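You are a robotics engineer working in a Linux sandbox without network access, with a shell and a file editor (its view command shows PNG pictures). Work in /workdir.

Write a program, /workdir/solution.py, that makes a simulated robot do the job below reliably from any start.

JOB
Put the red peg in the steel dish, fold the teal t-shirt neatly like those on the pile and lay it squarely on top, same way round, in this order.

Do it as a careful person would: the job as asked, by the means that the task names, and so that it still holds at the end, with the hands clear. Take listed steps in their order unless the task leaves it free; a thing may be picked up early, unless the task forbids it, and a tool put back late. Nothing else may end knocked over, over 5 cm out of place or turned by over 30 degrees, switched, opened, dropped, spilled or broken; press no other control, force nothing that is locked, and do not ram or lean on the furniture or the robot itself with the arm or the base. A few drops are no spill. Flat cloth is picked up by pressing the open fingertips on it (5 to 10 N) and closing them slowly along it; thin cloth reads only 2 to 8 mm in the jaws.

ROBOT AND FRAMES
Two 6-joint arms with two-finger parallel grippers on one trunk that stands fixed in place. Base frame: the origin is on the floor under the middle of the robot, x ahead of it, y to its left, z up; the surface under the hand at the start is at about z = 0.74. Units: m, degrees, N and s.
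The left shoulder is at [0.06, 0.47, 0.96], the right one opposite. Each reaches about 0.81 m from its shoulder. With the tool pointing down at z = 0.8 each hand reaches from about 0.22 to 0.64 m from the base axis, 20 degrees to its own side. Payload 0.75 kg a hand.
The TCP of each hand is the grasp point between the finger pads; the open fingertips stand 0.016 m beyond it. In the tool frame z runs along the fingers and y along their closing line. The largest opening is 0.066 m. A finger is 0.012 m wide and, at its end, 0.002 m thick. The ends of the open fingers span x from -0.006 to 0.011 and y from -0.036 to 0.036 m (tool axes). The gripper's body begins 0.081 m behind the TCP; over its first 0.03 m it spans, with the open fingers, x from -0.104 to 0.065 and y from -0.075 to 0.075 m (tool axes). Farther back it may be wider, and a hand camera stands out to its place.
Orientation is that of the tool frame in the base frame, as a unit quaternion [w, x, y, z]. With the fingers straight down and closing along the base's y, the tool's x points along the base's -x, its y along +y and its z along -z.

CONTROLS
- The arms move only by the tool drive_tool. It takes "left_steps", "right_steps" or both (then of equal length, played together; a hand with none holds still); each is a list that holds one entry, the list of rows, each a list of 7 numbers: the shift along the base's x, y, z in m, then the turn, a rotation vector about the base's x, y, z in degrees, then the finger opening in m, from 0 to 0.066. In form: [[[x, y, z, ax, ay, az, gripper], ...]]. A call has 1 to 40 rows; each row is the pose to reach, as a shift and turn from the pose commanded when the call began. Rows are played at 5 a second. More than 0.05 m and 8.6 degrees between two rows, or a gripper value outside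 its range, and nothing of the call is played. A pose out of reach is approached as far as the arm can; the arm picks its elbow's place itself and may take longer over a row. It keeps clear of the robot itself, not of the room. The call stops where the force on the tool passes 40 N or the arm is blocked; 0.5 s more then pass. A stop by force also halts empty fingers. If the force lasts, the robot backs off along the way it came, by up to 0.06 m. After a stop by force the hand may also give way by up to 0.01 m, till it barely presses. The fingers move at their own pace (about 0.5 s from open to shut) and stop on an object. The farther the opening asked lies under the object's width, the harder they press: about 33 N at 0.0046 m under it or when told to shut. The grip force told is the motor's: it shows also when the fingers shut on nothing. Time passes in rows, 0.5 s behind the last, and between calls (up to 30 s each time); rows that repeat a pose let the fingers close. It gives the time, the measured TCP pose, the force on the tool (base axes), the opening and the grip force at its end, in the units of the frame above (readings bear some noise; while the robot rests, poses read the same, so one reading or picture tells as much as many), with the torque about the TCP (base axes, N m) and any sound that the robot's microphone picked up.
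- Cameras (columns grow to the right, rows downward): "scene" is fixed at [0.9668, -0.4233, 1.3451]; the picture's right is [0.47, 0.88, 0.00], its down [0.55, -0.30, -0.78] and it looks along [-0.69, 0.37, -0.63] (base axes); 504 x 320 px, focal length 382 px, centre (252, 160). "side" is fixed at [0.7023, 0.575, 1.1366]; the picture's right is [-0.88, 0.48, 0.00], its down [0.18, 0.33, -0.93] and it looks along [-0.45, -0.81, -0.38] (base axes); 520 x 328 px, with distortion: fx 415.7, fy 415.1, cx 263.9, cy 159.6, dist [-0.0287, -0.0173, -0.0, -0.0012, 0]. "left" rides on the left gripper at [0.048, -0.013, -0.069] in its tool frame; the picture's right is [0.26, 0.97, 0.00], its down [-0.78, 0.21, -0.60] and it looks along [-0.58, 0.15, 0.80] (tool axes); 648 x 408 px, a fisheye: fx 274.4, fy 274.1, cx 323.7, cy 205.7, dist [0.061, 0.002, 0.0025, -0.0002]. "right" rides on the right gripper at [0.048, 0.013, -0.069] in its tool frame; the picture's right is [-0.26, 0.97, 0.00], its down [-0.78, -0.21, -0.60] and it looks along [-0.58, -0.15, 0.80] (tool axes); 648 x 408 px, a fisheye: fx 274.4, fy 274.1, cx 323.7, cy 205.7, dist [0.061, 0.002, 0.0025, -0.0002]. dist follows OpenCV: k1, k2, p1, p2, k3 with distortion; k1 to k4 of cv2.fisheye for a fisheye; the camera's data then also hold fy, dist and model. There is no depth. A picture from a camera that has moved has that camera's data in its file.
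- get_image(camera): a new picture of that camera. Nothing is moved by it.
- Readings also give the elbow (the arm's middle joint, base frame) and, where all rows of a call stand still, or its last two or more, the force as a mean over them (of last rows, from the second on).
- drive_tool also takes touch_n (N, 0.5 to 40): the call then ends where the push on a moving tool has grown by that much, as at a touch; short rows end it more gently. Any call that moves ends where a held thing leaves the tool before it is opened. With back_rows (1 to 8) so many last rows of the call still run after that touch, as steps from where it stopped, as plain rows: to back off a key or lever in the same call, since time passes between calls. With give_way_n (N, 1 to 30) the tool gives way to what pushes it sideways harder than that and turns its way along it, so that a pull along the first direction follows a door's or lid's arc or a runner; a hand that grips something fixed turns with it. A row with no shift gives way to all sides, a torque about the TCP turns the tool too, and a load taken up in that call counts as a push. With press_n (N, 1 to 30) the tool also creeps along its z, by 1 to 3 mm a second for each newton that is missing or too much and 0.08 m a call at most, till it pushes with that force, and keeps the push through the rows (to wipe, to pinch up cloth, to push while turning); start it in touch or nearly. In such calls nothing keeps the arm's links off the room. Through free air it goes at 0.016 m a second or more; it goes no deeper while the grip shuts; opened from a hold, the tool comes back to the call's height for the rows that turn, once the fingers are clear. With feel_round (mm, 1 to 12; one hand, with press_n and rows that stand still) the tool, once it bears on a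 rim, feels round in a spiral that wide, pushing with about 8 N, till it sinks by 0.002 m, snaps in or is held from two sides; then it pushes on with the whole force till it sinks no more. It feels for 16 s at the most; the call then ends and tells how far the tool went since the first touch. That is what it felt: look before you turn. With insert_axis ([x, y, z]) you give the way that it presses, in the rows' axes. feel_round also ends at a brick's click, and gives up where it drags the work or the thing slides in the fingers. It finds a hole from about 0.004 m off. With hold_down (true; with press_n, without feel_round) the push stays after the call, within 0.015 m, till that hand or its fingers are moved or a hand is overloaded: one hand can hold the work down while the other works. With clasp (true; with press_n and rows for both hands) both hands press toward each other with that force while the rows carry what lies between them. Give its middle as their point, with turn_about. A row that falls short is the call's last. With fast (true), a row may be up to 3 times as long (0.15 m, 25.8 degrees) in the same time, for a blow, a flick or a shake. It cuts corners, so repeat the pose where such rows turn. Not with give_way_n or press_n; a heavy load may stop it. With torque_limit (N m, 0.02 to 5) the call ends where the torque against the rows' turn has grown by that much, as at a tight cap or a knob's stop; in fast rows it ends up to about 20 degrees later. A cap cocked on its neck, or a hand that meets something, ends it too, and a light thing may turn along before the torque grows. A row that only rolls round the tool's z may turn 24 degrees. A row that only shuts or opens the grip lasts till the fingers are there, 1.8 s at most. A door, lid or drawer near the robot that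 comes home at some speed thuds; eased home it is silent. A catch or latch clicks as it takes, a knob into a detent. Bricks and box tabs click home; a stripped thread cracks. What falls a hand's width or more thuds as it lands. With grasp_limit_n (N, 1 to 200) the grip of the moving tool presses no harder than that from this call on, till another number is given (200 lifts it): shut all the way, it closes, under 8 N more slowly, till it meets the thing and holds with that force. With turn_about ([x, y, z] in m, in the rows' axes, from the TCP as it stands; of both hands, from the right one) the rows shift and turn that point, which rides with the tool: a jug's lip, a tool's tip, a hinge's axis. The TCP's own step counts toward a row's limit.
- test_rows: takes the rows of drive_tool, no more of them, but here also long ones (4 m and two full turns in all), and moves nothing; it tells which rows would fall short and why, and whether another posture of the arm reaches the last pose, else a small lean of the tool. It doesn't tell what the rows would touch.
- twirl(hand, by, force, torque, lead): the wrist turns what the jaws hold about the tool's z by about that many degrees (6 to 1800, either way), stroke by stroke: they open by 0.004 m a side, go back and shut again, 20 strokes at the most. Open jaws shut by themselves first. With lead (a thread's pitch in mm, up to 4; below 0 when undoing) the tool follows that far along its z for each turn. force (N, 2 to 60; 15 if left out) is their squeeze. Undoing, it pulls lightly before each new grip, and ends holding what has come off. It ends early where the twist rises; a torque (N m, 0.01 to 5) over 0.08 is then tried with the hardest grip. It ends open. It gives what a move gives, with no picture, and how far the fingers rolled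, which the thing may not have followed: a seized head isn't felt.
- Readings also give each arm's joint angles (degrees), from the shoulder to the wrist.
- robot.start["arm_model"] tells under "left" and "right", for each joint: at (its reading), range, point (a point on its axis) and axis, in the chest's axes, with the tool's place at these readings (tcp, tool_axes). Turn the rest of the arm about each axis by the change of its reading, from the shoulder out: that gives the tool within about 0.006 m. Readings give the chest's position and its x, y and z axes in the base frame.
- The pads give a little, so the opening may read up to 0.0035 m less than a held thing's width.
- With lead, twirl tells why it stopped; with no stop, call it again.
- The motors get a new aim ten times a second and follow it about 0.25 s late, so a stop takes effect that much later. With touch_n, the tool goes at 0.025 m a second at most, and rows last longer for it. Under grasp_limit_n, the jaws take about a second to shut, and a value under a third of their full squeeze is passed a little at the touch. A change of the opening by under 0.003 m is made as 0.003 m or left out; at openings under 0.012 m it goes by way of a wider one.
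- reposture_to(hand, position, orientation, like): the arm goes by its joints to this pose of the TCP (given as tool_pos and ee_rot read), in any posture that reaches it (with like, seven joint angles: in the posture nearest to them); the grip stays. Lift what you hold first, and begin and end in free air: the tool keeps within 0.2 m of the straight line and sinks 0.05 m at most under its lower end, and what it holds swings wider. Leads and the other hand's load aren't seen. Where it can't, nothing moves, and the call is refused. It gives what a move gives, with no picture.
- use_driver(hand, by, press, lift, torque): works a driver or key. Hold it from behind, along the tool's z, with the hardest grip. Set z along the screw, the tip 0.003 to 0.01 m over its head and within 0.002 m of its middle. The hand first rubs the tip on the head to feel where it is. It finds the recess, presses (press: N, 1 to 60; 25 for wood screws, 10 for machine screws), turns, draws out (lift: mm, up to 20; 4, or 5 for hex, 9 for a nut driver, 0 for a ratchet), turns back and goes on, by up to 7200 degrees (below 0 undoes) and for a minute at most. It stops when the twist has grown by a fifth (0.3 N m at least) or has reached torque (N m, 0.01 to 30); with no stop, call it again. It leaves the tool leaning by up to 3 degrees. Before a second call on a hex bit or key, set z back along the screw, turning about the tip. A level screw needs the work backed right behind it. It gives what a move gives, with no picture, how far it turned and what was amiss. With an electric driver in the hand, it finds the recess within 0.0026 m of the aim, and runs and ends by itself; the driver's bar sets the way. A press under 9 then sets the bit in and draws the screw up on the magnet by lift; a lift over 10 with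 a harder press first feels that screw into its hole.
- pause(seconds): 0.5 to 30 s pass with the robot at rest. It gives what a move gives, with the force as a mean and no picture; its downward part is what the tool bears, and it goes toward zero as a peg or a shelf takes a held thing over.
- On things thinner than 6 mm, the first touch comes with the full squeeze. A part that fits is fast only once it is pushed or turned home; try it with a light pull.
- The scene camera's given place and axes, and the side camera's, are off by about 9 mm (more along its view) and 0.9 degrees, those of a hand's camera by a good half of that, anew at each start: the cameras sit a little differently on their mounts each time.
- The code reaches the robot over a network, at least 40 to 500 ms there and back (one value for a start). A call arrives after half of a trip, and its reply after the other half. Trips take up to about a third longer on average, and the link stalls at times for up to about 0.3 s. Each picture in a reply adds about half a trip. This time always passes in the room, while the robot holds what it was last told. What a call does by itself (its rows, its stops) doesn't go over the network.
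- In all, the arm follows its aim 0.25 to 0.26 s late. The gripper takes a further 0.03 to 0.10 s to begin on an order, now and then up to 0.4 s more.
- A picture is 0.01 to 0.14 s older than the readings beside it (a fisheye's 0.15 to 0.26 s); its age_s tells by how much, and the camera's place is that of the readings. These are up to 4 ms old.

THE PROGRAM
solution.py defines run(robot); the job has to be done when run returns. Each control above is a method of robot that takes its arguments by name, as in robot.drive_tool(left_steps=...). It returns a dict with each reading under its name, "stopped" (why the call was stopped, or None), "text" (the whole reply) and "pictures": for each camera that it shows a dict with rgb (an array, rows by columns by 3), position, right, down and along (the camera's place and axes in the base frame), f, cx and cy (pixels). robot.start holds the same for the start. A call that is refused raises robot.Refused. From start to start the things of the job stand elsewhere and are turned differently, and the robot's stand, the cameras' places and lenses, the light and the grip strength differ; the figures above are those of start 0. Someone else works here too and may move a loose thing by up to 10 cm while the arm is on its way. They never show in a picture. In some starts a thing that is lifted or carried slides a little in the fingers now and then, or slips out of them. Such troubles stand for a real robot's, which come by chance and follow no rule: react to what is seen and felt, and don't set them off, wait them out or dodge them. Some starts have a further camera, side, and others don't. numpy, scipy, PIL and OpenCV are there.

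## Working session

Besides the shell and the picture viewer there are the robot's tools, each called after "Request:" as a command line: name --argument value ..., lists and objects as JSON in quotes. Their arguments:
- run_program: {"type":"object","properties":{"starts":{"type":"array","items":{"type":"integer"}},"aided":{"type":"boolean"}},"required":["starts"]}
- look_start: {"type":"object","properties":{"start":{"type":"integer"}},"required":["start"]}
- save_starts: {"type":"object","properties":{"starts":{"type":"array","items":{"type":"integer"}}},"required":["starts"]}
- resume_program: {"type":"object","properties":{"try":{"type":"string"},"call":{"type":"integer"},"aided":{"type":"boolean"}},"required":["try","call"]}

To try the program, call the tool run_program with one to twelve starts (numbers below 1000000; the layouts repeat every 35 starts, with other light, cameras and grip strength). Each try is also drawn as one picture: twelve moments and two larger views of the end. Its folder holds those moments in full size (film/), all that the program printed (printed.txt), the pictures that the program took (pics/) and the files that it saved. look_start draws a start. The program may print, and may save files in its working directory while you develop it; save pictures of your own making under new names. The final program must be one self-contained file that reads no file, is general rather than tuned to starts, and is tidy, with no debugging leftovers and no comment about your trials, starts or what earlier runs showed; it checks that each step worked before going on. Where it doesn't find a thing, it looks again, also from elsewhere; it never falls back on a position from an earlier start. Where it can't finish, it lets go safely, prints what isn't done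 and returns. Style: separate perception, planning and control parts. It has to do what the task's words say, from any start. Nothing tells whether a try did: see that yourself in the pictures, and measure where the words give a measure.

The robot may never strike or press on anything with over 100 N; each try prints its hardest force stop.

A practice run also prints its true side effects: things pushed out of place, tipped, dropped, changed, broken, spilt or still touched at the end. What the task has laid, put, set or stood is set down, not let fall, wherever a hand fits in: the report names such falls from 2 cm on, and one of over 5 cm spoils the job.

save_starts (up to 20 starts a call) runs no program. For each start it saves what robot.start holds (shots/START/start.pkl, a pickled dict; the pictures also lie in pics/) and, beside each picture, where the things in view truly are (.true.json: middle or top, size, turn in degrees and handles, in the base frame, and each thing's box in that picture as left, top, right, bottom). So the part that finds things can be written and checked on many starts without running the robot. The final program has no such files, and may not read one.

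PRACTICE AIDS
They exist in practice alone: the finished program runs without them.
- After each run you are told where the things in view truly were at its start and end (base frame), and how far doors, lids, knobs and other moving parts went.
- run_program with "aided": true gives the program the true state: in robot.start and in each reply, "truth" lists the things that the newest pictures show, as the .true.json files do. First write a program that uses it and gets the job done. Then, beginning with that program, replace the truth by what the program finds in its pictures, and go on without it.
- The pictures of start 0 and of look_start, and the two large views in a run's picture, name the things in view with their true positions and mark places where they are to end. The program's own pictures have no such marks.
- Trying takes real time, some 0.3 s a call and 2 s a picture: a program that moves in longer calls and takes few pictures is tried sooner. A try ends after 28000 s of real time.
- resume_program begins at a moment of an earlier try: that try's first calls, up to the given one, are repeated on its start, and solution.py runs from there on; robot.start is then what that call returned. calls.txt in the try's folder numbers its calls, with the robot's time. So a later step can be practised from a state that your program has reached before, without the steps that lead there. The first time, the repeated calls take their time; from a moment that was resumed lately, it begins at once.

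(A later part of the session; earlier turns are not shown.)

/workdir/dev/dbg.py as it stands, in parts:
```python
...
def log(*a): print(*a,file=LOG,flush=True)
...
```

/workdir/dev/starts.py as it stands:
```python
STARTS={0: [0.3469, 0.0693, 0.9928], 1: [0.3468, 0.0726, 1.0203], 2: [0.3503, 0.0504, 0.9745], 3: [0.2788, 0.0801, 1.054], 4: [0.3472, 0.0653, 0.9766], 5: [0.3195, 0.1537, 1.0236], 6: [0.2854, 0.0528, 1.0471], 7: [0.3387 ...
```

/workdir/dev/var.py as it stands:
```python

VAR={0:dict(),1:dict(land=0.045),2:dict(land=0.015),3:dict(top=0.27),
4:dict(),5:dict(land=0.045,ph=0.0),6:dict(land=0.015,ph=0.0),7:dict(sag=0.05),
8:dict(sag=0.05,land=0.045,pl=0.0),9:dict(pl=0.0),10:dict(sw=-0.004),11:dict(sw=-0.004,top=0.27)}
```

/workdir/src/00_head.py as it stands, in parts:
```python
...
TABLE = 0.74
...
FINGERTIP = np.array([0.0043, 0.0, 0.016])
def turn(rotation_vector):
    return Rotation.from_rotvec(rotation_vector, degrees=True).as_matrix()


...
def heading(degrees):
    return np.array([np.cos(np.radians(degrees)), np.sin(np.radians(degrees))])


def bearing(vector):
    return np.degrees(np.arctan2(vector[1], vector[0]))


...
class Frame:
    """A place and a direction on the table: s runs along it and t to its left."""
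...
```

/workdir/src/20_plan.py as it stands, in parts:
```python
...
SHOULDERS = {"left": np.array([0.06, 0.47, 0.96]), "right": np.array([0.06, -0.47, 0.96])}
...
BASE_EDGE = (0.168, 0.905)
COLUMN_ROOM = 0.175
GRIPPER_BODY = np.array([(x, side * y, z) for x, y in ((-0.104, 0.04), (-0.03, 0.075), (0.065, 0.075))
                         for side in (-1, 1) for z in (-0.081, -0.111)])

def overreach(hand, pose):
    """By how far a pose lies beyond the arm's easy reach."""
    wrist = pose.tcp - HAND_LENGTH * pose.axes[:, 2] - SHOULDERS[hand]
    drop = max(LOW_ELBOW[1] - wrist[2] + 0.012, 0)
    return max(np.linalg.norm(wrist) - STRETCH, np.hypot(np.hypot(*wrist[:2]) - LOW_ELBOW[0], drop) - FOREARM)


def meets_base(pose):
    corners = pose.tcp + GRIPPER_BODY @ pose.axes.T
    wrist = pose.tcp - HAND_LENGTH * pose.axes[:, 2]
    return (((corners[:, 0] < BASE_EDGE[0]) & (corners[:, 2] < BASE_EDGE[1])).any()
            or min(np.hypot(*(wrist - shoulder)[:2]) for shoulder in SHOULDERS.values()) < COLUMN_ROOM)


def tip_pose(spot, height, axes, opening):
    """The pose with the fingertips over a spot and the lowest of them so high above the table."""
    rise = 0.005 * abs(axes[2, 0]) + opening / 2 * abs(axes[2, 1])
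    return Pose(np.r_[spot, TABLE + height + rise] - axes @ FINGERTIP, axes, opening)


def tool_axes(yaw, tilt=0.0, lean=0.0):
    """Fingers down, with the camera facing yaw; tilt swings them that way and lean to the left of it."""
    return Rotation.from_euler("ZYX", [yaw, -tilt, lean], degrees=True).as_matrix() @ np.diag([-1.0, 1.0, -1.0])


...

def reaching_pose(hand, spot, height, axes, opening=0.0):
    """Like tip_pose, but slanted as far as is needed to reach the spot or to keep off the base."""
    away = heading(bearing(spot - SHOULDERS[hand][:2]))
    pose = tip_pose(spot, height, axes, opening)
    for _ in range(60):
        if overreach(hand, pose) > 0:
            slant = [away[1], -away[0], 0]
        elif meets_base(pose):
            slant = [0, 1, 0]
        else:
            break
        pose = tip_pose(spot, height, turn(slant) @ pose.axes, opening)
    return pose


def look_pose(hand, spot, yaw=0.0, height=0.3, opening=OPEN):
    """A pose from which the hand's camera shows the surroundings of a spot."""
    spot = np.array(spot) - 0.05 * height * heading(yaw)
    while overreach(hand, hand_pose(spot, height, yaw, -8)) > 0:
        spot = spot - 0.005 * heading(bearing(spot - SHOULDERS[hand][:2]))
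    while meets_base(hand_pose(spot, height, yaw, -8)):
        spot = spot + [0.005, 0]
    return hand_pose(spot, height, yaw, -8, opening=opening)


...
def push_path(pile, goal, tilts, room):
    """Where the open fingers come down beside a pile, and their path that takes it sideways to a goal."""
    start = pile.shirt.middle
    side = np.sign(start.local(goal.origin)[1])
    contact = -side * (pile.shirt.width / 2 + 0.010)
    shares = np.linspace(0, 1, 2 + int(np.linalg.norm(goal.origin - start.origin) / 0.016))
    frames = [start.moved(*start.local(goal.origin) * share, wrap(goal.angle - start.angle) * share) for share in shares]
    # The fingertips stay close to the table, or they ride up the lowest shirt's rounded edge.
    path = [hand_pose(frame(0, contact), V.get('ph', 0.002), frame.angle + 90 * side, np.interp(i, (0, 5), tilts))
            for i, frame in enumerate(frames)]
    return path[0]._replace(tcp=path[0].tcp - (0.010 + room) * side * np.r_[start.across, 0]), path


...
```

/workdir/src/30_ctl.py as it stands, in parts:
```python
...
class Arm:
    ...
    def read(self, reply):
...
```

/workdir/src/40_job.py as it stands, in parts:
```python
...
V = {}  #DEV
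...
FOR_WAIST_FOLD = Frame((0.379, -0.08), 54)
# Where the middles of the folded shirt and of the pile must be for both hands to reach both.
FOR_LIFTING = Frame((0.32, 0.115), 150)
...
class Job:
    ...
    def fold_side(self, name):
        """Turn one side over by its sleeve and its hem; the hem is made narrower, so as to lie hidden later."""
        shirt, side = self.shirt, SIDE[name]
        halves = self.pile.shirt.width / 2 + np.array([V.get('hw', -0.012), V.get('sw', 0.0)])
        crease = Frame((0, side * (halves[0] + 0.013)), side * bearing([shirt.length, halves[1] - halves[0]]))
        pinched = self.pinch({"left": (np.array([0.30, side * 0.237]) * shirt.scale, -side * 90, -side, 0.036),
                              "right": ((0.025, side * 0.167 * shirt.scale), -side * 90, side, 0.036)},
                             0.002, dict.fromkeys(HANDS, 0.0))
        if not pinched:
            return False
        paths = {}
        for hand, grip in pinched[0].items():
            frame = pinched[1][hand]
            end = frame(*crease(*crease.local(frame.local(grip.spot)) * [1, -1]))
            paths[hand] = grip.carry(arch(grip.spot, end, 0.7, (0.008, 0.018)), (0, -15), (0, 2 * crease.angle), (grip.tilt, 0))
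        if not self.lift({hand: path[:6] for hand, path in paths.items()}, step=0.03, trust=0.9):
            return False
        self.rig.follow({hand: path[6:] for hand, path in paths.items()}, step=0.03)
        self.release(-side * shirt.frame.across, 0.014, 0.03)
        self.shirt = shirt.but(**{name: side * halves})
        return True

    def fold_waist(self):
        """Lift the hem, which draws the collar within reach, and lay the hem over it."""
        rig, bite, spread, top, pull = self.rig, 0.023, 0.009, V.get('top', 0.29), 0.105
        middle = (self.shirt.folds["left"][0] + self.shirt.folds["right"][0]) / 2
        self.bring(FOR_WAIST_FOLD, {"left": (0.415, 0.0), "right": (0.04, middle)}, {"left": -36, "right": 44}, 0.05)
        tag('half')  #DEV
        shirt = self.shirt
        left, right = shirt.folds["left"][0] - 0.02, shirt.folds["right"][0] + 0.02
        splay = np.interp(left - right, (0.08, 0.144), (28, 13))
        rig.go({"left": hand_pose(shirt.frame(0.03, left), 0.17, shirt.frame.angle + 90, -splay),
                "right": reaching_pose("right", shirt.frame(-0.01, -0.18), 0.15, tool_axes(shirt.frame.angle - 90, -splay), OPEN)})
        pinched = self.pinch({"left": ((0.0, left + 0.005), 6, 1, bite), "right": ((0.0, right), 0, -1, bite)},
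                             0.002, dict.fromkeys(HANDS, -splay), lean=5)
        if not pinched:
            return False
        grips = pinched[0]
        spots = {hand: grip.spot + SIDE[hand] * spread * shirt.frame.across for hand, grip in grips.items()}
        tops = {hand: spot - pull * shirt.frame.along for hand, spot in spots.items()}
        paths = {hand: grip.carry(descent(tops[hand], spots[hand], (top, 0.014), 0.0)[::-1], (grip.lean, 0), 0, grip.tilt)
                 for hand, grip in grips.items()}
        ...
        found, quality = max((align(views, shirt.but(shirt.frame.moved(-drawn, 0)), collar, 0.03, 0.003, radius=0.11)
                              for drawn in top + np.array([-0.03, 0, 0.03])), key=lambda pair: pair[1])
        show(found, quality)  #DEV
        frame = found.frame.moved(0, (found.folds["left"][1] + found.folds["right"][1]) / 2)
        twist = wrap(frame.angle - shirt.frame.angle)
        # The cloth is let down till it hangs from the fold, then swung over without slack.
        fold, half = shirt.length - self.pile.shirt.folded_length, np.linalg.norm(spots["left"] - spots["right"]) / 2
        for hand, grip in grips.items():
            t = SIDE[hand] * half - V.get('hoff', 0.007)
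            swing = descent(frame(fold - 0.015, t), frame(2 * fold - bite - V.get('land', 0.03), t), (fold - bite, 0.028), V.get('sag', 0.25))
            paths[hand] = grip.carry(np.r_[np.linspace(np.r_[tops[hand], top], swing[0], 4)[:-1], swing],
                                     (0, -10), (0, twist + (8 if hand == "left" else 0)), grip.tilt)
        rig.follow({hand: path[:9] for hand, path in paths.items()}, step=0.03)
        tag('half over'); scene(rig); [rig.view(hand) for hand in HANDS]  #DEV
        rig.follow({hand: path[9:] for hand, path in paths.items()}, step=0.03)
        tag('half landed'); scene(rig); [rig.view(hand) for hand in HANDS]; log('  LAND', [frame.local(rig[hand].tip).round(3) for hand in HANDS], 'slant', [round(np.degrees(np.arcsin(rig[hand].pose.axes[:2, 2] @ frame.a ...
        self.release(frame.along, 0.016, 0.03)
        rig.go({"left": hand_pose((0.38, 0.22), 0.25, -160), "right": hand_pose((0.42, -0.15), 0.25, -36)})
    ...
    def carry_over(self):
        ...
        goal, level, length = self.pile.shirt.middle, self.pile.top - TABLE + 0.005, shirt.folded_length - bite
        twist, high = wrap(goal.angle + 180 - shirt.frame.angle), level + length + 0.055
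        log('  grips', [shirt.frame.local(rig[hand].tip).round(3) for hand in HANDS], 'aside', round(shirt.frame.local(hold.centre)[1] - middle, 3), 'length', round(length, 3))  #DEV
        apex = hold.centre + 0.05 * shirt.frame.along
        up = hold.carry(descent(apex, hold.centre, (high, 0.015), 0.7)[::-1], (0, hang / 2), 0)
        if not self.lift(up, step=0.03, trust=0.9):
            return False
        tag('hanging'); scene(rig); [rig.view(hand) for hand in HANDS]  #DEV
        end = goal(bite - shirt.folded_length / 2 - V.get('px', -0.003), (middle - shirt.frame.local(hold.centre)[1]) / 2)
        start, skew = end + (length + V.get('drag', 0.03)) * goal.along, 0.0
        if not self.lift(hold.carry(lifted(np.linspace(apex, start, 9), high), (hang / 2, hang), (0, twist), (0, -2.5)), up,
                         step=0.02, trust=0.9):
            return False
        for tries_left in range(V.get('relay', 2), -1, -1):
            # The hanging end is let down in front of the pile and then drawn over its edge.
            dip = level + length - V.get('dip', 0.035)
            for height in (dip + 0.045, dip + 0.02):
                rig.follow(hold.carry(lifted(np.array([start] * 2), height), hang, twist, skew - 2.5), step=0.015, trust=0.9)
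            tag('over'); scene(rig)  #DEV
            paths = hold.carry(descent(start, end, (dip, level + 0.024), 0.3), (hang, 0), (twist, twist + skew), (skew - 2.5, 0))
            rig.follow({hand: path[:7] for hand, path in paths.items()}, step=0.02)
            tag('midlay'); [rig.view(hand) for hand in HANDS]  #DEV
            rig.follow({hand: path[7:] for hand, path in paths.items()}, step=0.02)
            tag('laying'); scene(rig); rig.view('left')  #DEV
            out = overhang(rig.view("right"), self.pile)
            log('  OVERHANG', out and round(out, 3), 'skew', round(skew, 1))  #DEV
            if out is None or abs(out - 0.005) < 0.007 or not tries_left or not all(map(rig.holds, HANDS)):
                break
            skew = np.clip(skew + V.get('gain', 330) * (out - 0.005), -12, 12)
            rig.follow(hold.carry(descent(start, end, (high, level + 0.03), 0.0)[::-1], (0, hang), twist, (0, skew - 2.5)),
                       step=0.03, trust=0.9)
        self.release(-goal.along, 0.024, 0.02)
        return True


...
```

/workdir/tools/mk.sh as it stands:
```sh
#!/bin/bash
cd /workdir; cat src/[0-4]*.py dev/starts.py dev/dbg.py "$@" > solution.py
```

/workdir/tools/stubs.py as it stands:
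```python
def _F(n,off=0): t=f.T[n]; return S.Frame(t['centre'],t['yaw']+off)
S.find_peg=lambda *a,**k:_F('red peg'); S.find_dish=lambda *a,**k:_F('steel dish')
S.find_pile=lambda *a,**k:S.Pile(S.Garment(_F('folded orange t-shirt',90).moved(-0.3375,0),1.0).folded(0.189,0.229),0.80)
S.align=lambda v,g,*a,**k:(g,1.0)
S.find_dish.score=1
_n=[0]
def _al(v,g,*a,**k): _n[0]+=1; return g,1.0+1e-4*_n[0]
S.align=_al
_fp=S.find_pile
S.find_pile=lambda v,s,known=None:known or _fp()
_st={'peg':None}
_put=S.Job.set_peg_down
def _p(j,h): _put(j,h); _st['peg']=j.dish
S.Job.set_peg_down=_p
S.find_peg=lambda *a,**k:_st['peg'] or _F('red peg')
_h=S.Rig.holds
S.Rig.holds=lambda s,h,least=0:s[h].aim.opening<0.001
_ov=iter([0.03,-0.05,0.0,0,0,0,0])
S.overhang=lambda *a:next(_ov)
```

```bash
cd /workdir; python3 - <<'E'
def sub(f,a,b):
    s=open(f).read(); assert a in s,(f,a); open(f,'w').write(s.replace(a,b,1))
P='src/20_plan.py'; J='src/40_job.py'
s=open(P).read(); a=s.index('def reaching_pose'); b=s.index('def look_pose')
s=s[:a]+'''def reaching_pose(hand, spot, height, axes, opening=0.0):
    """Like tip_pose, but slanted as far as is needed to reach the spot or to keep off the base.

    A spot that no slant brings within reach is approached as far as the arm can.
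    """
    away = heading(bearing(spot - SHOULDERS[hand][:2]))
    pose = tip_pose(spot, height, axes, opening)
    for _ in range(80):
        if overreach(hand, pose) > 0 and pose.axes[:2, 2] @ away > MOST_SLANT:
            spot = spot - 0.002 * away
        elif overreach(hand, pose) > 0:
            axes = turn([away[1], -away[0], 0]) @ axes
        elif meets_base(pose):
            axes = turn([0, 1, 0]) @ axes
        else:
            break
        pose = tip_pose(spot, height, axes, opening)
    return pose


'''+s[b:]
s=s.replace("COLUMN_ROOM = 0.175\n","COLUMN_ROOM = 0.175\nMOST_SLANT = np.sin(np.radians(33))\n")
open(P,'w').write(s)
sub(P,"V.get('ph', 0.002)","V.get('ph', 0.0)")
sub(J,'''        halves = self.pile.shirt.width / 2 + np.array([V.get('hw', -0.012), V.get('sw', 0.0)])
        crease = Frame((0, side * (halves[0] + 0.013)), side * bearing([shirt.length, halves[1] - halves[0]]))
''','''        halves = self.pile.shirt.width / 2 + np.array([V.get('hw', -0.012), V.get('sw', -0.004)])
        at_hem, at_shoulder = side * (halves + FOLD_ALLOWANCE[name])
        crease = Frame((0, at_hem), bearing([shirt.length, at_shoulder - at_hem]))
''')
sub(J,'''# Where the middles''','''# How far outside a side's fold the cloth is mirrored, at the hem and at the shoulder, as the bend takes up cloth.
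FOLD_ALLOWANCE = {"left": (0.021, 0.013), "right": (0.005, 0.013)}
# Where the middles''')
sub(J,"self.rig, 0.023, 0.009, V.get('top', 0.29), 0.105","self.rig, 0.028, 0.009, V.get('top', 0.29), 0.105")
sub(J,"((0.0, left + 0.005), 6, 1, bite)","((0.0, left - 0.002), 6, 1, bite + V.get('lb', 0.006))")
sub(J,"V.get('land', 0.03)","V.get('land', 0.045)")
sub(J,"V.get('hoff', 0.007)","V.get('hoff', 0.005)")
sub(J,"V.get('px', -0.003)","V.get('px', -0.008)")
sub(J,"* goal.along, 0.0\n","* goal.along, V.get('skew', -2.0)\n")
sub(J,"(0, twist), (0, -2.5)), up","(0, twist), (0, skew - 2.5)), up")
sub(J,"range(V.get('relay', 2), -1, -1)","range(V.get('relay', 1), -1, -1)")
sub(J,"abs(out - 0.005) < 0.007","abs(out - 0.002) < 0.011")
sub(J,"(out - 0.005), -12","(out - 0.002), -12")
E
cat >> dev/dbg.py <<'E'
_rp=reaching_pose
def reaching_pose(hand,spot,height,axes,opening=0.0):
    p=_rp(hand,spot,height,axes,opening); d=np.linalg.norm((p.tcp+p.axes@FINGERTIP)[:2]-spot)
    if d>0.003: log('  UNREACHED',hand,np.round(spot,3),round(height,3),round(d,3))
    return p
E
echo "VAR={}" > dev/var.py; tools/mk.sh dev/var.py; python3 tools/dry.py $(seq -s, 0 34) | grep -v Done | grep -v "^start" | sort | awk '{k=$1$2$3$6; c[k]++; l[k]=$0} END{for(k in c) print c[k], l[k]}'
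```

```text
31    == laying 7   UNREACHED left [ 0.483 -0.1  ] 0.266 0.056
4    == laying 8   UNREACHED left [ 0.485 -0.105] 0.266 0.06
14    == over 2   UNREACHED left [ 0.475 -0.081] 0.221 0.018
2    == over 3   UNREACHED left [ 0.476 -0.083] 0.221 0.022
19    == over 4   UNREACHED left [ 0.485 -0.105] 0.221 0.044
34    == hanging 6   UNREACHED left [ 0.484 -0.102] 0.254 0.052
1    == hanging 7   UNREACHED left [ 0.485 -0.105] 0.254 0.056
```

```bash
cd /workdir; python3 - <<'E'
def sub(f,a,b):
    s=open(f).read(); assert a in s,(f,a); open(f,'w').write(s.replace(a,b,1))
P='src/20_plan.py'
sub(P,"MOST_SLANT = np.sin(np.radians(33))\n","")
sub(P,"pose.axes[:2, 2] @ away > MOST_SLANT:","pose.tcp[2] + (GRIPPER_BODY @ pose.axes[2]).min() < TABLE + 0.045:")
sub(P,"A spot that no slant brings within reach is approached as far as the arm can.","Where more slant would take the gripper's body down to the table, it stays short of the spot.")
sub(P,"range(80)","range(70)")
E
tools/mk.sh dev/var.py; python3 tools/dry.py $(seq -s, 0 34) | grep -v Done | grep -v "^start" | sort | awk '{k=$1$2$3$6; c[k]++; l[k]=$0} END{for(k in c) print c[k], l[k]}'; python3 - <<'E'
exec(''.join(open(f'/workdir/src/{f}').read() for f in ('00_head.py','10_see.py','11_things.py','20_plan.py')))
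for r in (0.58,0.6,0.62,0.63,0.64,0.65,0.67):
    spot=np.array([0.06,-0.47])+r*heading(44)
    p=reaching_pose('right',spot,0.028,tool_axes(-36,-18,-10)); t=p.tcp+p.axes@FINGERTIP
    print(r,round(np.linalg.norm(t[:2]-spot),3),round(np.degrees(np.arcsin(p.axes[:2,2]@heading(44)))),round(overreach('right',p),4))
E
```

```text
0.58 0.0 7 -0.0007
0.6 0.0 14 -0.0025
0.62 0.0 21 -0.0022
0.63 0.0 24 -0.0001
0.64 0.0 28 -0.0013
0.65 0.0 33 -0.0009
0.67 0.01 40 -0.0006
```

```bash
cd /workdir; cat > dev/var.py <<'E'

VAR={12:dict(),13:dict(),14:dict(lb=0.012),15:dict(hw=-0.016),16:dict(),17:dict(lb=0.012),18:dict(hw=-0.016),19:dict(),20:dict(land=0.06),21:dict(land=0.06),22:dict(hw=-0.008),23:dict(hw=-0.008)}
E
tools/mk.sh dev/var.py; python3 tools/dry.py 12,20
```

```text
Done.
start 12 clock 287
Done.
start 20 clock 285
```

Request:
run_program --starts '[12,13,14,15,16,17,18,19,20,21,22,23]' --aided true

```text
start 12: the program ran to its end; ended at 333 s after 214 calls; force stops 1, the hardest at 42 N; side effects: none; picture: runs/024_start12/film.png
truly, at the start (base frame, m): red peg middle [0.313, -0.161, 0.748], turned -4.0 degrees; tee dish top [0.56, -0.35, 0.744], turned -90.0 degrees; teal t-shirt middle [0.482, 0.127, 0.742], its own corners (two of the hem, then the upper outer ends) [[0.252, -0.042, 0.742], [0.249, 0.291, 0.742], [0.595, 0.38, 0.743], [0.599, -0.125, 0.743]], the middle of its top edge [0.685, 0.129, 0.742], 100% lying open; folded orange t-shirt middle [0.34, -0.397, 0.792], turned -90.0 degrees; folded yellow t-shirt middle [0.353, -0.398, 0.771], turned -89.0 degrees; folded red t-shirt middle [0.345, -0.395, 0.75], turned -91.0 degrees; steel dish middle [0.56, -0.35, 0.754], turned -90.0 degrees
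truly, at the end (base frame, m): red peg middle [0.551, -0.348, 0.752], turned -91.0 degrees; tee dish top [0.56, -0.35, 0.744], turned -90.0 degrees; teal t-shirt middle [0.348, -0.384, 0.814], its own corners (two of the hem, then the upper outer ends) [[0.447, -0.352, 0.808], [0.424, -0.482, 0.83], [0.372, -0.313, 0.817], [0.391, -0.439, 0.811]], the middle of its top edge [0.46, -0.349, 0.804], 28% lying open; steel dish middle [0.56, -0.35, 0.754], turned -90.0 degrees; folded orange t-shirt middle [0.35, -0.4, 0.792], turned -92.0 degrees; folded yellow t-shirt middle [0.36, -0.401, 0.771], turned -91.0 degrees; folded red t-shirt middle [0.356, -0.4, 0.75], turned -91.0 degrees; silver key cap middle [0.295, 0.485, 0.75], turned 180.0 degrees; red peg box middle [0.43, -0.605, 0.755], turned -3.0 degrees; black display block middle [0.465, 0.54, 0.746], turned -90.0 degrees; purple whitener bottle middle [0.53, -0.71, 0.775], turned -90.0 degrees; yellow laundry soap middle [0.295, -0.605, 0.755], turned 3.0 degrees; green starch box middle [0.42, -0.7, 0.756], turned 1.0 degrees
truly, parts that move: brown carton left wall turns from 90 (shut) to 0 (open) degrees: 2 at the start, 2 to 2 on the way, 2 at the end; brown carton left bottom flap turns from 90 (shut) to 0 (open) degrees: 0 at the start, 0 to 0 on the way, 0 at the end
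Done.

start 13: the program ran to its end; ended at 400 s after 215 calls; force stops 1, the hardest at 40 N; side effects: none; picture: runs/024_start13/film.png
truly, at the start (base frame, m): red peg middle [0.382, -0.114, 0.748], turned -43.0 degrees; tee dish top [0.56, -0.35, 0.744], turned -90.0 degrees; teal t-shirt middle [0.476, 0.146, 0.742], its own corners (two of the hem, then the upper outer ends) [[0.261, -0.04, 0.742], [0.231, 0.291, 0.742], [0.568, 0.408, 0.743], [0.613, -0.095, 0.743]], the middle of its top edge [0.678, 0.165, 0.742], 100% lying open; folded orange t-shirt middle [0.349, -0.403, 0.792], turned -86.0 degrees; folded yellow t-shirt middle [0.362, -0.401, 0.771], turned -85.0 degrees; folded red t-shirt middle [0.356, -0.398, 0.75], turned -87.0 degrees; steel dish middle [0.56, -0.35, 0.754], turned -90.0 degrees
truly, at the end (base frame, m): red peg middle [0.555, -0.347, 0.752], turned -89.0 degrees; tee dish top [0.559, -0.35, 0.744], turned -90.0 degrees; teal t-shirt middle [0.364, -0.39, 0.811], its own corners (two of the hem, then the upper outer ends) [[0.449, -0.278, 0.773], [0.455, -0.444, 0.809], [0.4, -0.339, 0.812], [0.441, -0.448, 0.814]], the middle of its top edge [0.474, -0.419, 0.792], 29% lying open; steel dish middle [0.559, -0.35, 0.754], turned -90.0 degrees; folded orange t-shirt middle [0.354, -0.401, 0.792], turned -88.0 degrees; folded yellow t-shirt middle [0.368, -0.399, 0.771], turned -88.0 degrees; folded red t-shirt middle [0.364, -0.398, 0.75], turned -89.0 degrees; green key cap middle [0.37, 0.485, 0.75], turned 180.0 degrees; silver key cap middle [0.295, 0.485, 0.75], turned 180.0 degrees; red peg box middle [0.43, -0.605, 0.755], turned -3.0 degrees; silver key cap middle [0.37, 0.54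, 0.75], turned 180.0 degrees; silver key cap middle [0.295, 0.54, 0.75], turned 180.0 degrees; black display block middle [0.465, 0.54, 0.746], turned -90.0 degrees; purple whitener bottle middle [0.53, -0.71, 0.775], turned -90.0 degrees; silver key cap middle [0.37, 0.595, 0.75], turned 180.0 degrees; red key cap middle [0.295, 0.595, 0.75], turned 180.0 degrees
truly, parts that move: brown carton left wall turns from 90 (shut) to 0 (open) degrees: 2 at the start, 2 to 2 on the way, 2 at the end; brown carton left bottom flap turns from 90 (shut) to 0 (open) degrees: 0 at the start, 0 to 0 on the way, 0 at the end
Done.

start 14: the program ran to its end; ended at 338 s after 227 calls; force stops 1, the hardest at 40 N; side effects: none; picture: runs/024_start14/film.png
truly, at the start (base frame, m): red peg middle [0.378, -0.248, 0.748], turned 121.0 degrees; tee dish top [0.51, -0.35, 0.744], turned -90.0 degrees; teal t-shirt middle [0.451, 0.131, 0.742], its own corners (two of the hem, then the upper outer ends) [[0.216, -0.03, 0.742], [0.223, 0.303, 0.742], [0.572, 0.381, 0.743], [0.56, -0.124, 0.743]], the middle of its top edge [0.654, 0.126, 0.742], 100% lying open; steel dish middle [0.51, -0.35, 0.754], turned -90.0 degrees; folded orange t-shirt middle [0.303, -0.426, 0.792], turned -89.0 degrees; folded yellow t-shirt middle [0.316, -0.426, 0.771], turned -88.0 degrees; folded red t-shirt middle [0.308, -0.423, 0.75], turned -90.0 degrees; red peg box middle [0.38, -0.605, 0.755], turned -3.0 degrees
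truly, at the end (base frame, m): red peg middle [0.503, -0.346, 0.752], turned 92.0 degrees; tee dish top [0.509, -0.35, 0.744], turned -90.0 degrees; teal t-shirt middle [0.314, -0.421, 0.813], its own corners (two of the hem, then the upper outer ends) [[0.415, -0.407, 0.813], [0.431, -0.515, 0.809], [0.336, -0.353, 0.816], [0.353, -0.466, 0.807]], the middle of its top edge [0.425, -0.394, 0.808], 29% lying open; steel dish middle [0.509, -0.35, 0.754], turned -90.0 degrees; folded orange t-shirt middle [0.318, -0.425, 0.792], turned -93.0 degrees; folded yellow t-shirt middle [0.329, -0.428, 0.771], turned -93.0 degrees; folded red t-shirt middle [0.324, -0.427, 0.75], turned -93.0 degrees; green key cap middle [0.32, 0.485, 0.75], turned 180.0 degrees; red peg box middle [0.38, -0.605, 0.755], turned -3.0 degrees; black display block middle [0.415, 0.54, 0.746], turned -90.0 degrees; purple whitener bottle middle [0.48, -0.71, 0.775], turned -90.0 degrees; yellow laundry soap middle [0.245, -0.605, 0.755], turned 3.0 degrees; green starch box middle [0.37, -0.7, 0.756], turned 1.0 degrees
truly, parts that move: brown carton left wall turns from 90 (shut) to 0 (open) degrees: 2 at the start, 2 to 2 on the way, 2 at the end; brown carton left bottom flap turns from 90 (shut) to 0 (open) degrees: 0 at the start, 0 to 0 on the way, 0 at the end; brown carton left top flap turns from 90 (shut) to 0 (open) degrees: 0 at the start, 0 to 0 on the way, 0 at the end
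Done.

start 15: the program ran to its end; ended at 305 s after 215 calls; force stops 1, the hardest at 40 N; side effects: none; picture: runs/024_start15/film.png
truly, at the start (base frame, m): red peg middle [0.314, -0.147, 0.748], turned -111.0 degrees; tee dish top [0.56, -0.3, 0.744], turned -90.0 degrees; teal t-shirt middle [0.484, 0.172, 0.742], its own corners (two of the hem, then the upper outer ends) [[0.267, -0.013, 0.742], [0.24, 0.319, 0.742], [0.578, 0.433, 0.743], [0.619, -0.07, 0.743]], the middle of its top edge [0.686, 0.189, 0.742], 100% lying open; folded orange t-shirt middle [0.344, -0.354, 0.792], turned -88.0 degrees; folded yellow t-shirt middle [0.357, -0.353, 0.771], turned -87.0 degrees; folded red t-shirt middle [0.35, -0.35, 0.75], turned -89.0 degrees; steel dish middle [0.56, -0.3, 0.754], turned -90.0 degrees; red peg box middle [0.43, -0.555, 0.755], turned -3.0 degrees
truly, at the end (base frame, m): red peg middle [0.554, -0.3, 0.752], turned 88.0 degrees; tee dish top [0.56, -0.3, 0.744], turned -90.0 degrees; teal t-shirt middle [0.348, -0.357, 0.816], its own corners (two of the hem, then the upper outer ends) [[0.437, -0.303, 0.807], [0.446, -0.395, 0.814], [0.4, -0.304, 0.816], [0.408, -0.423, 0.819]], the middle of its top edge [0.462, -0.371, 0.802], 26% lying open; steel dish middle [0.56, -0.3, 0.754], turned -90.0 degrees; folded orange t-shirt middle [0.347, -0.356, 0.792], turned -90.0 degrees; folded yellow t-shirt middle [0.359, -0.356, 0.771], turned -90.0 degrees; folded red t-shirt middle [0.354, -0.356, 0.75], turned -91.0 degrees; red peg box middle [0.43, -0.555, 0.755], turned -3.0 degrees; silver key cap middle [0.295, 0.535, 0.75], turned 180.0 degrees; purple whitener bottle middle [0.53, -0.66, 0.775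], turned -90.0 degrees; silver key cap middle [0.295, 0.59, 0.75], turned 180.0 degrees; yellow laundry soap middle [0.295, -0.555, 0.755], turned 3.0 degrees; green starch box middle [0.42, -0.65, 0.756], turned 1.0 degrees
truly, parts that move: brown carton left wall turns from 90 (shut) to 0 (open) degrees: 2 at the start, 2 to 2 on the way, 2 at the end; brown carton left bottom flap turns from 90 (shut) to 0 (open) degrees: 0 at the start, 0 to 0 on the way, 0 at the end; brown carton left top flap turns from 90 (shut) to 0 (open) degrees: 0 at the start, 0 to 0 on the way, 0 at the end
Done.

start 16: the program ran to its end; ended at 296 s after 209 calls; force stops 4, the hardest at 44 N; side effects: none; picture: runs/024_start16/film.png
truly, at the start (base frame, m): red peg middle [0.396, -0.099, 0.748], turned -174.0 degrees; tee dish top [0.56, -0.35, 0.744], turned -90.0 degrees; teal t-shirt middle [0.474, 0.128, 0.742], its own corners (two of the hem, then the upper outer ends) [[0.261, -0.061, 0.742], [0.227, 0.27, 0.742], [0.563, 0.391, 0.743], [0.614, -0.111, 0.743]], the middle of its top edge [0.676, 0.149, 0.742], 100% lying open; folded orange t-shirt middle [0.356, -0.434, 0.792], turned -91.0 degrees; folded yellow t-shirt middle [0.367, -0.436, 0.771], turned -90.0 degrees; steel dish middle [0.56, -0.35, 0.754], turned -90.0 degrees; folded red t-shirt middle [0.36, -0.432, 0.75], turned -92.0 degrees; red peg box middle [0.43, -0.605, 0.755], turned -3.0 degrees; yellow laundry soap middle [0.295, -0.605, 0.755], turned 3.0 degrees
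truly, at the end (base frame, m): red peg middle [0.554, -0.344, 0.752], turned 89.0 degrees; tee dish top [0.56, -0.35, 0.744], turned -90.0 degrees; teal t-shirt middle [0.361, -0.431, 0.817], its own corners (two of the hem, then the upper outer ends) [[0.451, -0.348, 0.813], [0.438, -0.513, 0.806], [0.413, -0.386, 0.822], [0.411, -0.493, 0.815]], the middle of its top edge [0.478, -0.452, 0.786], 29% lying open; steel dish middle [0.56, -0.35, 0.754], turned -90.0 degrees; folded orange t-shirt middle [0.357, -0.433, 0.792], turned -92.0 degrees; folded yellow t-shirt middle [0.367, -0.436, 0.771], turned -92.0 degrees; folded red t-shirt middle [0.364, -0.436, 0.75], turned -92.0 degrees; green key cap middle [0.37, 0.485, 0.75], turned 180.0 degrees; silver key cap middle [0.295, 0.485, 0.75], turned 180.0 degrees; red peg box middle [0.43, -0.605, 0.755], turned -3.0 degrees; silver key cap middle [0.37, 0.54, 0.75], turned 180.0 degrees; silver key cap middle [0.295, 0.54, 0.75], turned 180.0 degrees; black display block middle [0.465, 0.54, 0.746], turned -90.0 degrees; purple whitener bottle middle [0.53, -0.71, 0.775], turned -90.0 degrees; yellow laundry soap middle [0.295, -0.605, 0.755], turned 3.0 degrees; silver key cap middle [0.37, 0.595, 0.75], turned 180.0 degrees
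truly, parts that move: brown carton left wall turns from 90 (shut) to 0 (open) degrees: 2 at the start, 2 to 2 on the way, 2 at the end; brown carton left bottom flap turns from 90 (shut) to 0 (open) degrees: 0 at the start, 0 to 0 on the way, 0 at the end; brown carton left top flap turns from 90 (shut) to 0 (open) degrees: 0 at the start, 0 to 0 on the way, 0 at the end
Done.

start 17: the program ran to its end; ended at 318 s after 223 calls; force stops 1, the hardest at 40 N; side effects: none; picture: runs/024_start17/film.png
truly, at the start (base frame, m): red peg middle [0.3, -0.123, 0.748], turned -127.0 degrees; tee dish top [0.51, -0.35, 0.744], turned -90.0 degrees; teal t-shirt middle [0.45, 0.072, 0.743], its own corners (two of the hem, then the upper outer ends) [[0.248, -0.124, 0.743], [0.199, 0.206, 0.743], [0.53, 0.336, 0.743], [0.595, -0.163, 0.743]], the middle of its top edge [0.651, 0.098, 0.742], 100% lying open; folded orange t-shirt middle [0.304, -0.406, 0.792], turned -88.0 degrees; folded yellow t-shirt middle [0.317, -0.405, 0.771], turned -87.0 degrees; folded red t-shirt middle [0.31, -0.402, 0.75], turned -89.0 degrees; steel dish middle [0.51, -0.35, 0.754], turned -90.0 degrees
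truly, at the end (base frame, m): red peg middle [0.506, -0.358, 0.752], turned 94.0 degrees; tee dish top [0.508, -0.351, 0.744], turned -90.0 degrees; teal t-shirt middle [0.322, -0.405, 0.815], its own corners (two of the hem, then the upper outer ends) [[0.427, -0.394, 0.81], [0.418, -0.475, 0.814], [0.362, -0.341, 0.817], [0.358, -0.458, 0.811]], the middle of its top edge [0.433, -0.397, 0.812], 27% lying open; steel dish middle [0.508, -0.351, 0.754], turned -90.0 degrees; folded orange t-shirt middle [0.32, -0.405, 0.792], turned -91.0 degrees; folded yellow t-shirt middle [0.332, -0.405, 0.771], turned -90.0 degrees; folded red t-shirt middle [0.326, -0.405, 0.75], turned -91.0 degrees; green key cap middle [0.32, 0.485, 0.75], turned 180.0 degrees; silver key cap middle [0.245, 0.485, 0.75], turned 180.0 degrees; red peg box middle [0.38, -0.605, 0.755], turned -3.0 degrees; silver key cap middle [0.32, 0.54, 0.75], turned -180.0 degrees; black display block middle [0.415, 0.54, 0.746], turned -90.0 degrees; purple whitener bottle middle [0.48, -0.71, 0.775], turned -90.0 degrees; yellow laundry soap middle [0.245, -0.605, 0.755], turned 3.0 degrees; green starch box middle [0.37, -0.7, 0.756], turned 1.0 degrees
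truly, parts that move: brown carton left wall turns from 90 (shut) to 0 (open) degrees: 2 at the start, 2 to 2 on the way, 2 at the end; brown carton left bottom flap turns from 90 (shut) to 0 (open) degrees: 0 at the start, 0 to 0 on the way, 0 at the end; brown carton left top flap turns from 90 (shut) to 0 (open) degrees: 0 at the start, 0 to 0 on the way, 0 at the end
Done.

start 18: the program ran to its end; ended at 347 s after 218 calls; force stops 3, the hardest at 47 N; side effects: none; picture: runs/024_start18/film.png
truly, at the start (base frame, m): red peg middle [0.406, -0.185, 0.748], turned -155.0 degrees; tee dish top [0.51, -0.35, 0.744], turned -90.0 degrees; teal t-shirt middle [0.472, 0.165, 0.742], its own corners (two of the hem, then the upper outer ends) [[0.249, -0.013, 0.742], [0.233, 0.32, 0.742], [0.574, 0.423, 0.743], [0.6, -0.081, 0.743]], the middle of its top edge [0.675, 0.175, 0.742], 100% lying open; folded orange t-shirt middle [0.297, -0.377, 0.792], turned -88.0 degrees; folded yellow t-shirt middle [0.31, -0.376, 0.771], turned -87.0 degrees; folded red t-shirt middle [0.302, -0.373, 0.75], turned -90.0 degrees; steel dish middle [0.51, -0.35, 0.754], turned -90.0 degrees; red peg box middle [0.38, -0.605, 0.755], turned -3.0 degrees; yellow laundry soap middle [0.245, -0.605, 0.755], turned 3.0 degrees
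truly, at the end (base frame, m): red peg middle [0.498, -0.348, 0.752], turned 90.0 degrees; tee dish top [0.509, -0.35, 0.744], turned -90.0 degrees; teal t-shirt middle [0.303, -0.373, 0.815], its own corners (two of the hem, then the upper outer ends) [[0.396, -0.33, 0.806], [0.388, -0.414, 0.808], [0.349, -0.32, 0.818], [0.362, -0.407, 0.81]], the middle of its top edge [0.419, -0.384, 0.804], 28% lying open; steel dish middle [0.509, -0.35, 0.754], turned -90.0 degrees; folded orange t-shirt middle [0.316, -0.379, 0.792], turned -90.0 degrees; folded yellow t-shirt middle [0.329, -0.378, 0.771], turned -89.0 degrees; folded red t-shirt middle [0.323, -0.379, 0.75], turned -90.0 degrees; red peg box middle [0.38, -0.605, 0.755], turned -3.0 degrees; black display block middle [0.415, 0.54, 0.746], turned -90.0 degrees; purple whitener bottle middle [0.48, -0.71, 0.775], turned -90.0 degrees; yellow laundry soap middle [0.245, -0.605, 0.755], turned 3.0 degrees; green starch box middle [0.37, -0.7, 0.756], turned 1.0 degrees
truly, parts that move: brown carton left wall turns from 90 (shut) to 0 (open) degrees: 2 at the start, 2 to 2 on the way, 2 at the end; brown carton left bottom flap turns from 90 (shut) to 0 (open) degrees: 0 at the start, 0 to 0 on the way, 0 at the end
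Done.

start 19: the program ran to its end; ended at 369 s after 205 calls; force stops 0; side effects: none; picture: runs/024_start19/film.png
truly, at the start (base frame, m): red peg middle [0.309, -0.159, 0.748], turned -157.0 degrees; tee dish top [0.56, -0.35, 0.744], turned -90.0 degrees; teal t-shirt middle [0.483, 0.133, 0.742], its own corners (two of the hem, then the upper outer ends) [[0.297, -0.083, 0.742], [0.219, 0.241, 0.742], [0.536, 0.405, 0.743], [0.653, -0.085, 0.743]], the middle of its top edge [0.68, 0.181, 0.742], 100% lying open; folded orange t-shirt middle [0.341, -0.415, 0.792], turned -91.0 degrees; folded yellow t-shirt middle [0.353, -0.417, 0.771], turned -89.0 degrees; folded red t-shirt middle [0.345, -0.413, 0.75], turned -92.0 degrees; steel dish middle [0.56, -0.35, 0.754], turned -90.0 degrees
truly, at the end (base frame, m): red peg middle [0.553, -0.348, 0.752], turned 88.0 degrees; tee dish top [0.56, -0.35, 0.744], turned -90.0 degrees; teal t-shirt middle [0.337, -0.414, 0.814], its own corners (two of the hem, then the upper outer ends) [[0.435, -0.382, 0.808], [0.434, -0.475, 0.81], [0.378, -0.362, 0.816], [0.372, -0.493, 0.815]], the middle of its top edge [0.453, -0.436, 0.804], 28% lying open; steel dish middle [0.56, -0.35, 0.754], turned -90.0 degrees; folded orange t-shirt middle [0.343, -0.415, 0.792], turned -92.0 degrees; folded yellow t-shirt middle [0.355, -0.417, 0.771], turned -92.0 degrees; folded red t-shirt middle [0.351, -0.418, 0.75], turned -92.0 degrees; red peg box middle [0.43, -0.605, 0.755], turned -3.0 degrees; purple whitener bottle middle [0.53, -0.71, 0.775], turned -90.0 degrees; yellow laundry soap middle [0.295, -0.605, 0.755], turned 3.0 degrees; green starch box middle [0.42, -0.7, 0.756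], turned 1.0 degrees
truly, parts that move: brown carton left wall turns from 90 (shut) to 0 (open) degrees: 2 at the start, 2 to 2 on the way, 2 at the end; brown carton left bottom flap turns from 90 (shut) to 0 (open) degrees: 0 at the start, 0 to 0 on the way, 0 at the end
Done.

start 20: the program ran to its end; ended at 328 s after 203 calls; force stops 0; side effects: none; picture: runs/024_start20/film.png
truly, at the start (base frame, m): red peg middle [0.462, -0.204, 0.748], turned 0.0 degrees; tee dish top [0.56, -0.35, 0.744], turned -90.0 degrees; teal t-shirt middle [0.508, 0.145, 0.742], its own corners (two of the hem, then the upper outer ends) [[0.289, -0.038, 0.742], [0.265, 0.294, 0.742], [0.604, 0.405, 0.743], [0.641, -0.098, 0.743]], the middle of its top edge [0.71, 0.16, 0.742], 100% lying open; folded orange t-shirt middle [0.351, -0.348, 0.792], turned -97.0 degrees; folded yellow t-shirt middle [0.361, -0.356, 0.771], turned -96.0 degrees; folded red t-shirt middle [0.355, -0.352, 0.75], turned -98.0 degrees; steel dish middle [0.56, -0.35, 0.754], turned -90.0 degrees
truly, at the end (base frame, m): red peg middle [0.55, -0.352, 0.752], turned -89.0 degrees; tee dish top [0.556, -0.351, 0.744], turned -90.0 degrees; teal t-shirt middle [0.339, -0.344, 0.815], its own corners (two of the hem, then the upper outer ends) [[0.429, -0.307, 0.807], [0.417, -0.409, 0.808], [0.388, -0.299, 0.819], [0.381, -0.422, 0.817]], the middle of its top edge [0.457, -0.371, 0.795], 28% lying open; steel dish middle [0.556, -0.351, 0.754], turned -90.0 degrees; folded orange t-shirt middle [0.34, -0.347, 0.792], turned -99.0 degrees; folded yellow t-shirt middle [0.35, -0.356, 0.771], turned -99.0 degrees; folded red t-shirt middle [0.347, -0.355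, 0.75], turned -99.0 degrees; green key cap middle [0.37, 0.485, 0.75], turned 180.0 degrees; red peg box middle [0.43, -0.605, 0.755], turned -3.0 degrees; silver key cap middle [0.37, 0.54, 0.75], turned 180.0 degrees; black display block middle [0.465, 0.54, 0.746], turned -90.0 degrees; purple whitener bottle middle [0.53, -0.71, 0.775], turned -90.0 degrees; yellow laundry soap middle [0.295, -0.605, 0.755], turned 3.0 degrees; green starch box middle [0.42, -0.7, 0.756], turned 1.0 degrees
Done.

start 21: the program ran to its end; ended at 352 s after 205 calls; force stops 0; side effects: none; picture: runs/024_start21/film.png
truly, at the start (base frame, m): red peg middle [0.345, -0.13, 0.748], turned -94.0 degrees; tee dish top [0.56, -0.35, 0.744], turned -90.0 degrees; teal t-shirt middle [0.499, 0.114, 0.742], its own corners (two of the hem, then the upper outer ends) [[0.294, -0.085, 0.742], [0.246, 0.245, 0.742], [0.576, 0.38, 0.743], [0.649, -0.119, 0.743]], the middle of its top edge [0.7, 0.143, 0.742], 100% lying open; folded orange t-shirt middle [0.354, -0.404, 0.792], turned -93.0 degrees; folded yellow t-shirt middle [0.364, -0.408, 0.771], turned -92.0 degrees; folded red t-shirt middle [0.358, -0.405, 0.75], turned -95.0 degrees; steel dish middle [0.56, -0.35, 0.754], turned -90.0 degrees
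truly, at the end (base frame, m): red peg middle [0.553, -0.351, 0.752], turned 88.0 degrees; tee dish top [0.56, -0.35, 0.744], turned -90.0 degrees; teal t-shirt middle [0.345, -0.403, 0.817], its own corners (two of the hem, then the upper outer ends) [[0.461, -0.372, 0.807], [0.442, -0.433, 0.807], [0.388, -0.356, 0.815], [0.364, -0.447, 0.811]], the middle of its top edge [0.455, -0.42, 0.804], 25% lying open; steel dish middle [0.56, -0.35, 0.754], turned -90.0 degrees; folded orange t-shirt middle [0.349, -0.406, 0.792], turned -94.0 degrees; folded yellow t-shirt middle [0.36, -0.411, 0.771], turned -94.0 degrees; folded red t-shirt middle [0.357, -0.411, 0.75], turned -95.0 degrees; silver key cap middle [0.295, 0.485, 0.75], turned 180.0 degrees; green key cap middle [0.37, 0.485, 0.75], turned 180.0 degrees; red peg box middle [0.43, -0.605, 0.755], turned -3.0 degrees; silver key cap middle [0.295, 0.54, 0.75], turned 180.0 degrees; silver key cap middle [0.37, 0.54, 0.75], turned 180.0 degrees; black display block middle [0.465, 0.54, 0.746], turned -90.0 degrees; purple whitener bottle middle [0.53, -0.71, 0.775], turned -90.0 degrees; red key cap middle [0.295, 0.595, 0.75], turned 180.0 degrees; silver key cap middle [0.37, 0.595, 0.75], turned 180.0 degrees
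truly, parts that move: brown carton left wall turns from 90 (shut) to 0 (open) degrees: 2 at the start, 2 to 2 on the way, 2 at the end; brown carton left bottom flap turns from 90 (shut) to 0 (open) degrees: 0 at the start, 0 to 0 on the way, 0 at the end
Done.

start 22: the program ran to its end; ended at 305 s after 204 calls; force stops 0; side effects: none; picture: runs/024_start22/film.png
truly, at the start (base frame, m): red peg middle [0.383, -0.163, 0.748], turned -52.0 degrees; tee dish top [0.56, -0.3, 0.744], turned -90.0 degrees; teal t-shirt middle [0.497, 0.178, 0.742], its own corners (two of the hem, then the upper outer ends) [[0.284, -0.011, 0.742], [0.25, 0.32, 0.742], [0.586, 0.44, 0.743], [0.637, -0.062, 0.743]], the middle of its top edge [0.699, 0.198, 0.742], 100% lying open; folded orange t-shirt middle [0.348, -0.359, 0.792], turned -86.0 degrees; folded yellow t-shirt middle [0.36, -0.356, 0.771], turned -85.0 degrees; folded red t-shirt middle [0.354, -0.353, 0.75], turned -87.0 degrees; steel dish middle [0.56, -0.3, 0.754], turned -90.0 degrees
truly, at the end (base frame, m): red peg middle [0.549, -0.296, 0.752], turned -92.0 degrees; tee dish top [0.559, -0.301, 0.744], turned -90.0 degrees; teal t-shirt middle [0.353, -0.363, 0.813], its own corners (two of the hem, then the upper outer ends) [[0.456, -0.309, 0.808], [0.452, -0.441, 0.807], [0.393, -0.305, 0.816], [0.375, -0.43, 0.812]], the middle of its top edge [0.472, -0.36, 0.803], 29% lying open; steel dish middle [0.559, -0.301, 0.754], turned -90.0 degrees; folded orange t-shirt middle [0.355, -0.361, 0.792], turned -88.0 degrees; folded yellow t-shirt middle [0.368, -0.359, 0.771], turned -88.0 degrees; folded red t-shirt middle [0.364, -0.36, 0.75], turned -88.0 degrees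; red peg box middle [0.43, -0.555, 0.755], turned -3.0 degrees; purple whitener bottle middle [0.53, -0.66, 0.775], turned -90.0 degrees; yellow laundry soap middle [0.295, -0.555, 0.755], turned 3.0 degrees; green starch box middle [0.42, -0.65, 0.756], turned 1.0 degrees
truly, parts that move: brown carton left wall turns from 90 (shut) to 0 (open) degrees: 2 at the start, 2 to 2 on the way, 2 at the end; brown carton left bottom flap turns from 90 (shut) to 0 (open) degrees: 0 at the start, 0 to 0 on the way, 0 at the end; brown carton left top flap turns from 90 (shut) to 0 (open) degrees: 0 at the start, 0 to 0 on the way, 0 at the end
Done.

start 23: the program ran to its end; ended at 314 s after 216 calls; force stops 1, the hardest at 40 N; side effects: none; picture: runs/024_start23/film.png
truly, at the start (base frame, m): red peg middle [0.225, -0.143, 0.748], turned -67.0 degrees; tee dish top [0.51, -0.3, 0.744], turned -90.0 degrees; teal t-shirt middle [0.454, 0.188, 0.742], its own corners (two of the hem, then the upper outer ends) [[0.27, -0.031, 0.742], [0.189, 0.292, 0.742], [0.503, 0.46, 0.743], [0.627, -0.029, 0.743]], the middle of its top edge [0.651, 0.237, 0.742], 100% lying open; folded orange t-shirt middle [0.307, -0.367, 0.792], turned -91.0 degrees; folded yellow t-shirt middle [0.318, -0.369, 0.771], turned -90.0 degrees; folded red t-shirt middle [0.311, -0.366, 0.75], turned -93.0 degrees; steel dish middle [0.51, -0.3, 0.754], turned -90.0 degrees
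truly, at the end (base frame, m): red peg middle [0.508, -0.296, 0.752], turned -89.0 degrees; tee dish top [0.511, -0.299, 0.744], turned -90.0 degrees; teal t-shirt middle [0.318, -0.361, 0.814], its own corners (two of the hem, then the upper outer ends) [[0.435, -0.328, 0.812], [0.431, -0.434, 0.809], [0.355, -0.315, 0.816], [0.342, -0.434, 0.818]], the middle of its top edge [0.421, -0.387, 0.81], 27% lying open; steel dish middle [0.511, -0.299, 0.754], turned -90.0 degrees; folded orange t-shirt middle [0.316, -0.355, 0.792], turned -93.0 degrees; folded yellow t-shirt middle [0.327, -0.359, 0.771], turned -93.0 degrees; folded red t-shirt middle [0.322, -0.359, 0.75], turned -93.0 degrees; red peg box middle [0.38, -0.555, 0.755], turned -3.0 degrees; green key cap middle [0.32, 0.535, 0.75], turned 180.0 degrees; silver key cap middle [0.245, 0.535, 0.75], turned 180.0 degrees; purple whitener bottle middle [0.48, -0.66, 0.775], turned -90.0 degrees; silver key cap middle [0.32, 0.59, 0.75], turned -180.0 degrees; yellow laundry soap middle [0.245, -0.555, 0.755], turned 3.0 degrees; silver key cap middle [0.245, 0.59, 0.75], turned -180.0 degrees; black display block middle [0.415, 0.59, 0.746], turned -90.0 degrees; green starch box middle [0.37, -0.65, 0.756], turned 1.0 degrees
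truly, parts that move: brown carton left wall turns from 90 (shut) to 0 (open) degrees: 2 at the start, 2 to 2 on the way, 2 at the end; brown carton left bottom flap turns from 90 (shut) to 0 (open) degrees: 0 at the start, 0 to 0 on the way, 0 at the end; brown carton left top flap turns from 90 (shut) to 0 (open) degrees: 0 at the start, 0 to 0 on the way, 0 at the end
Done.
```

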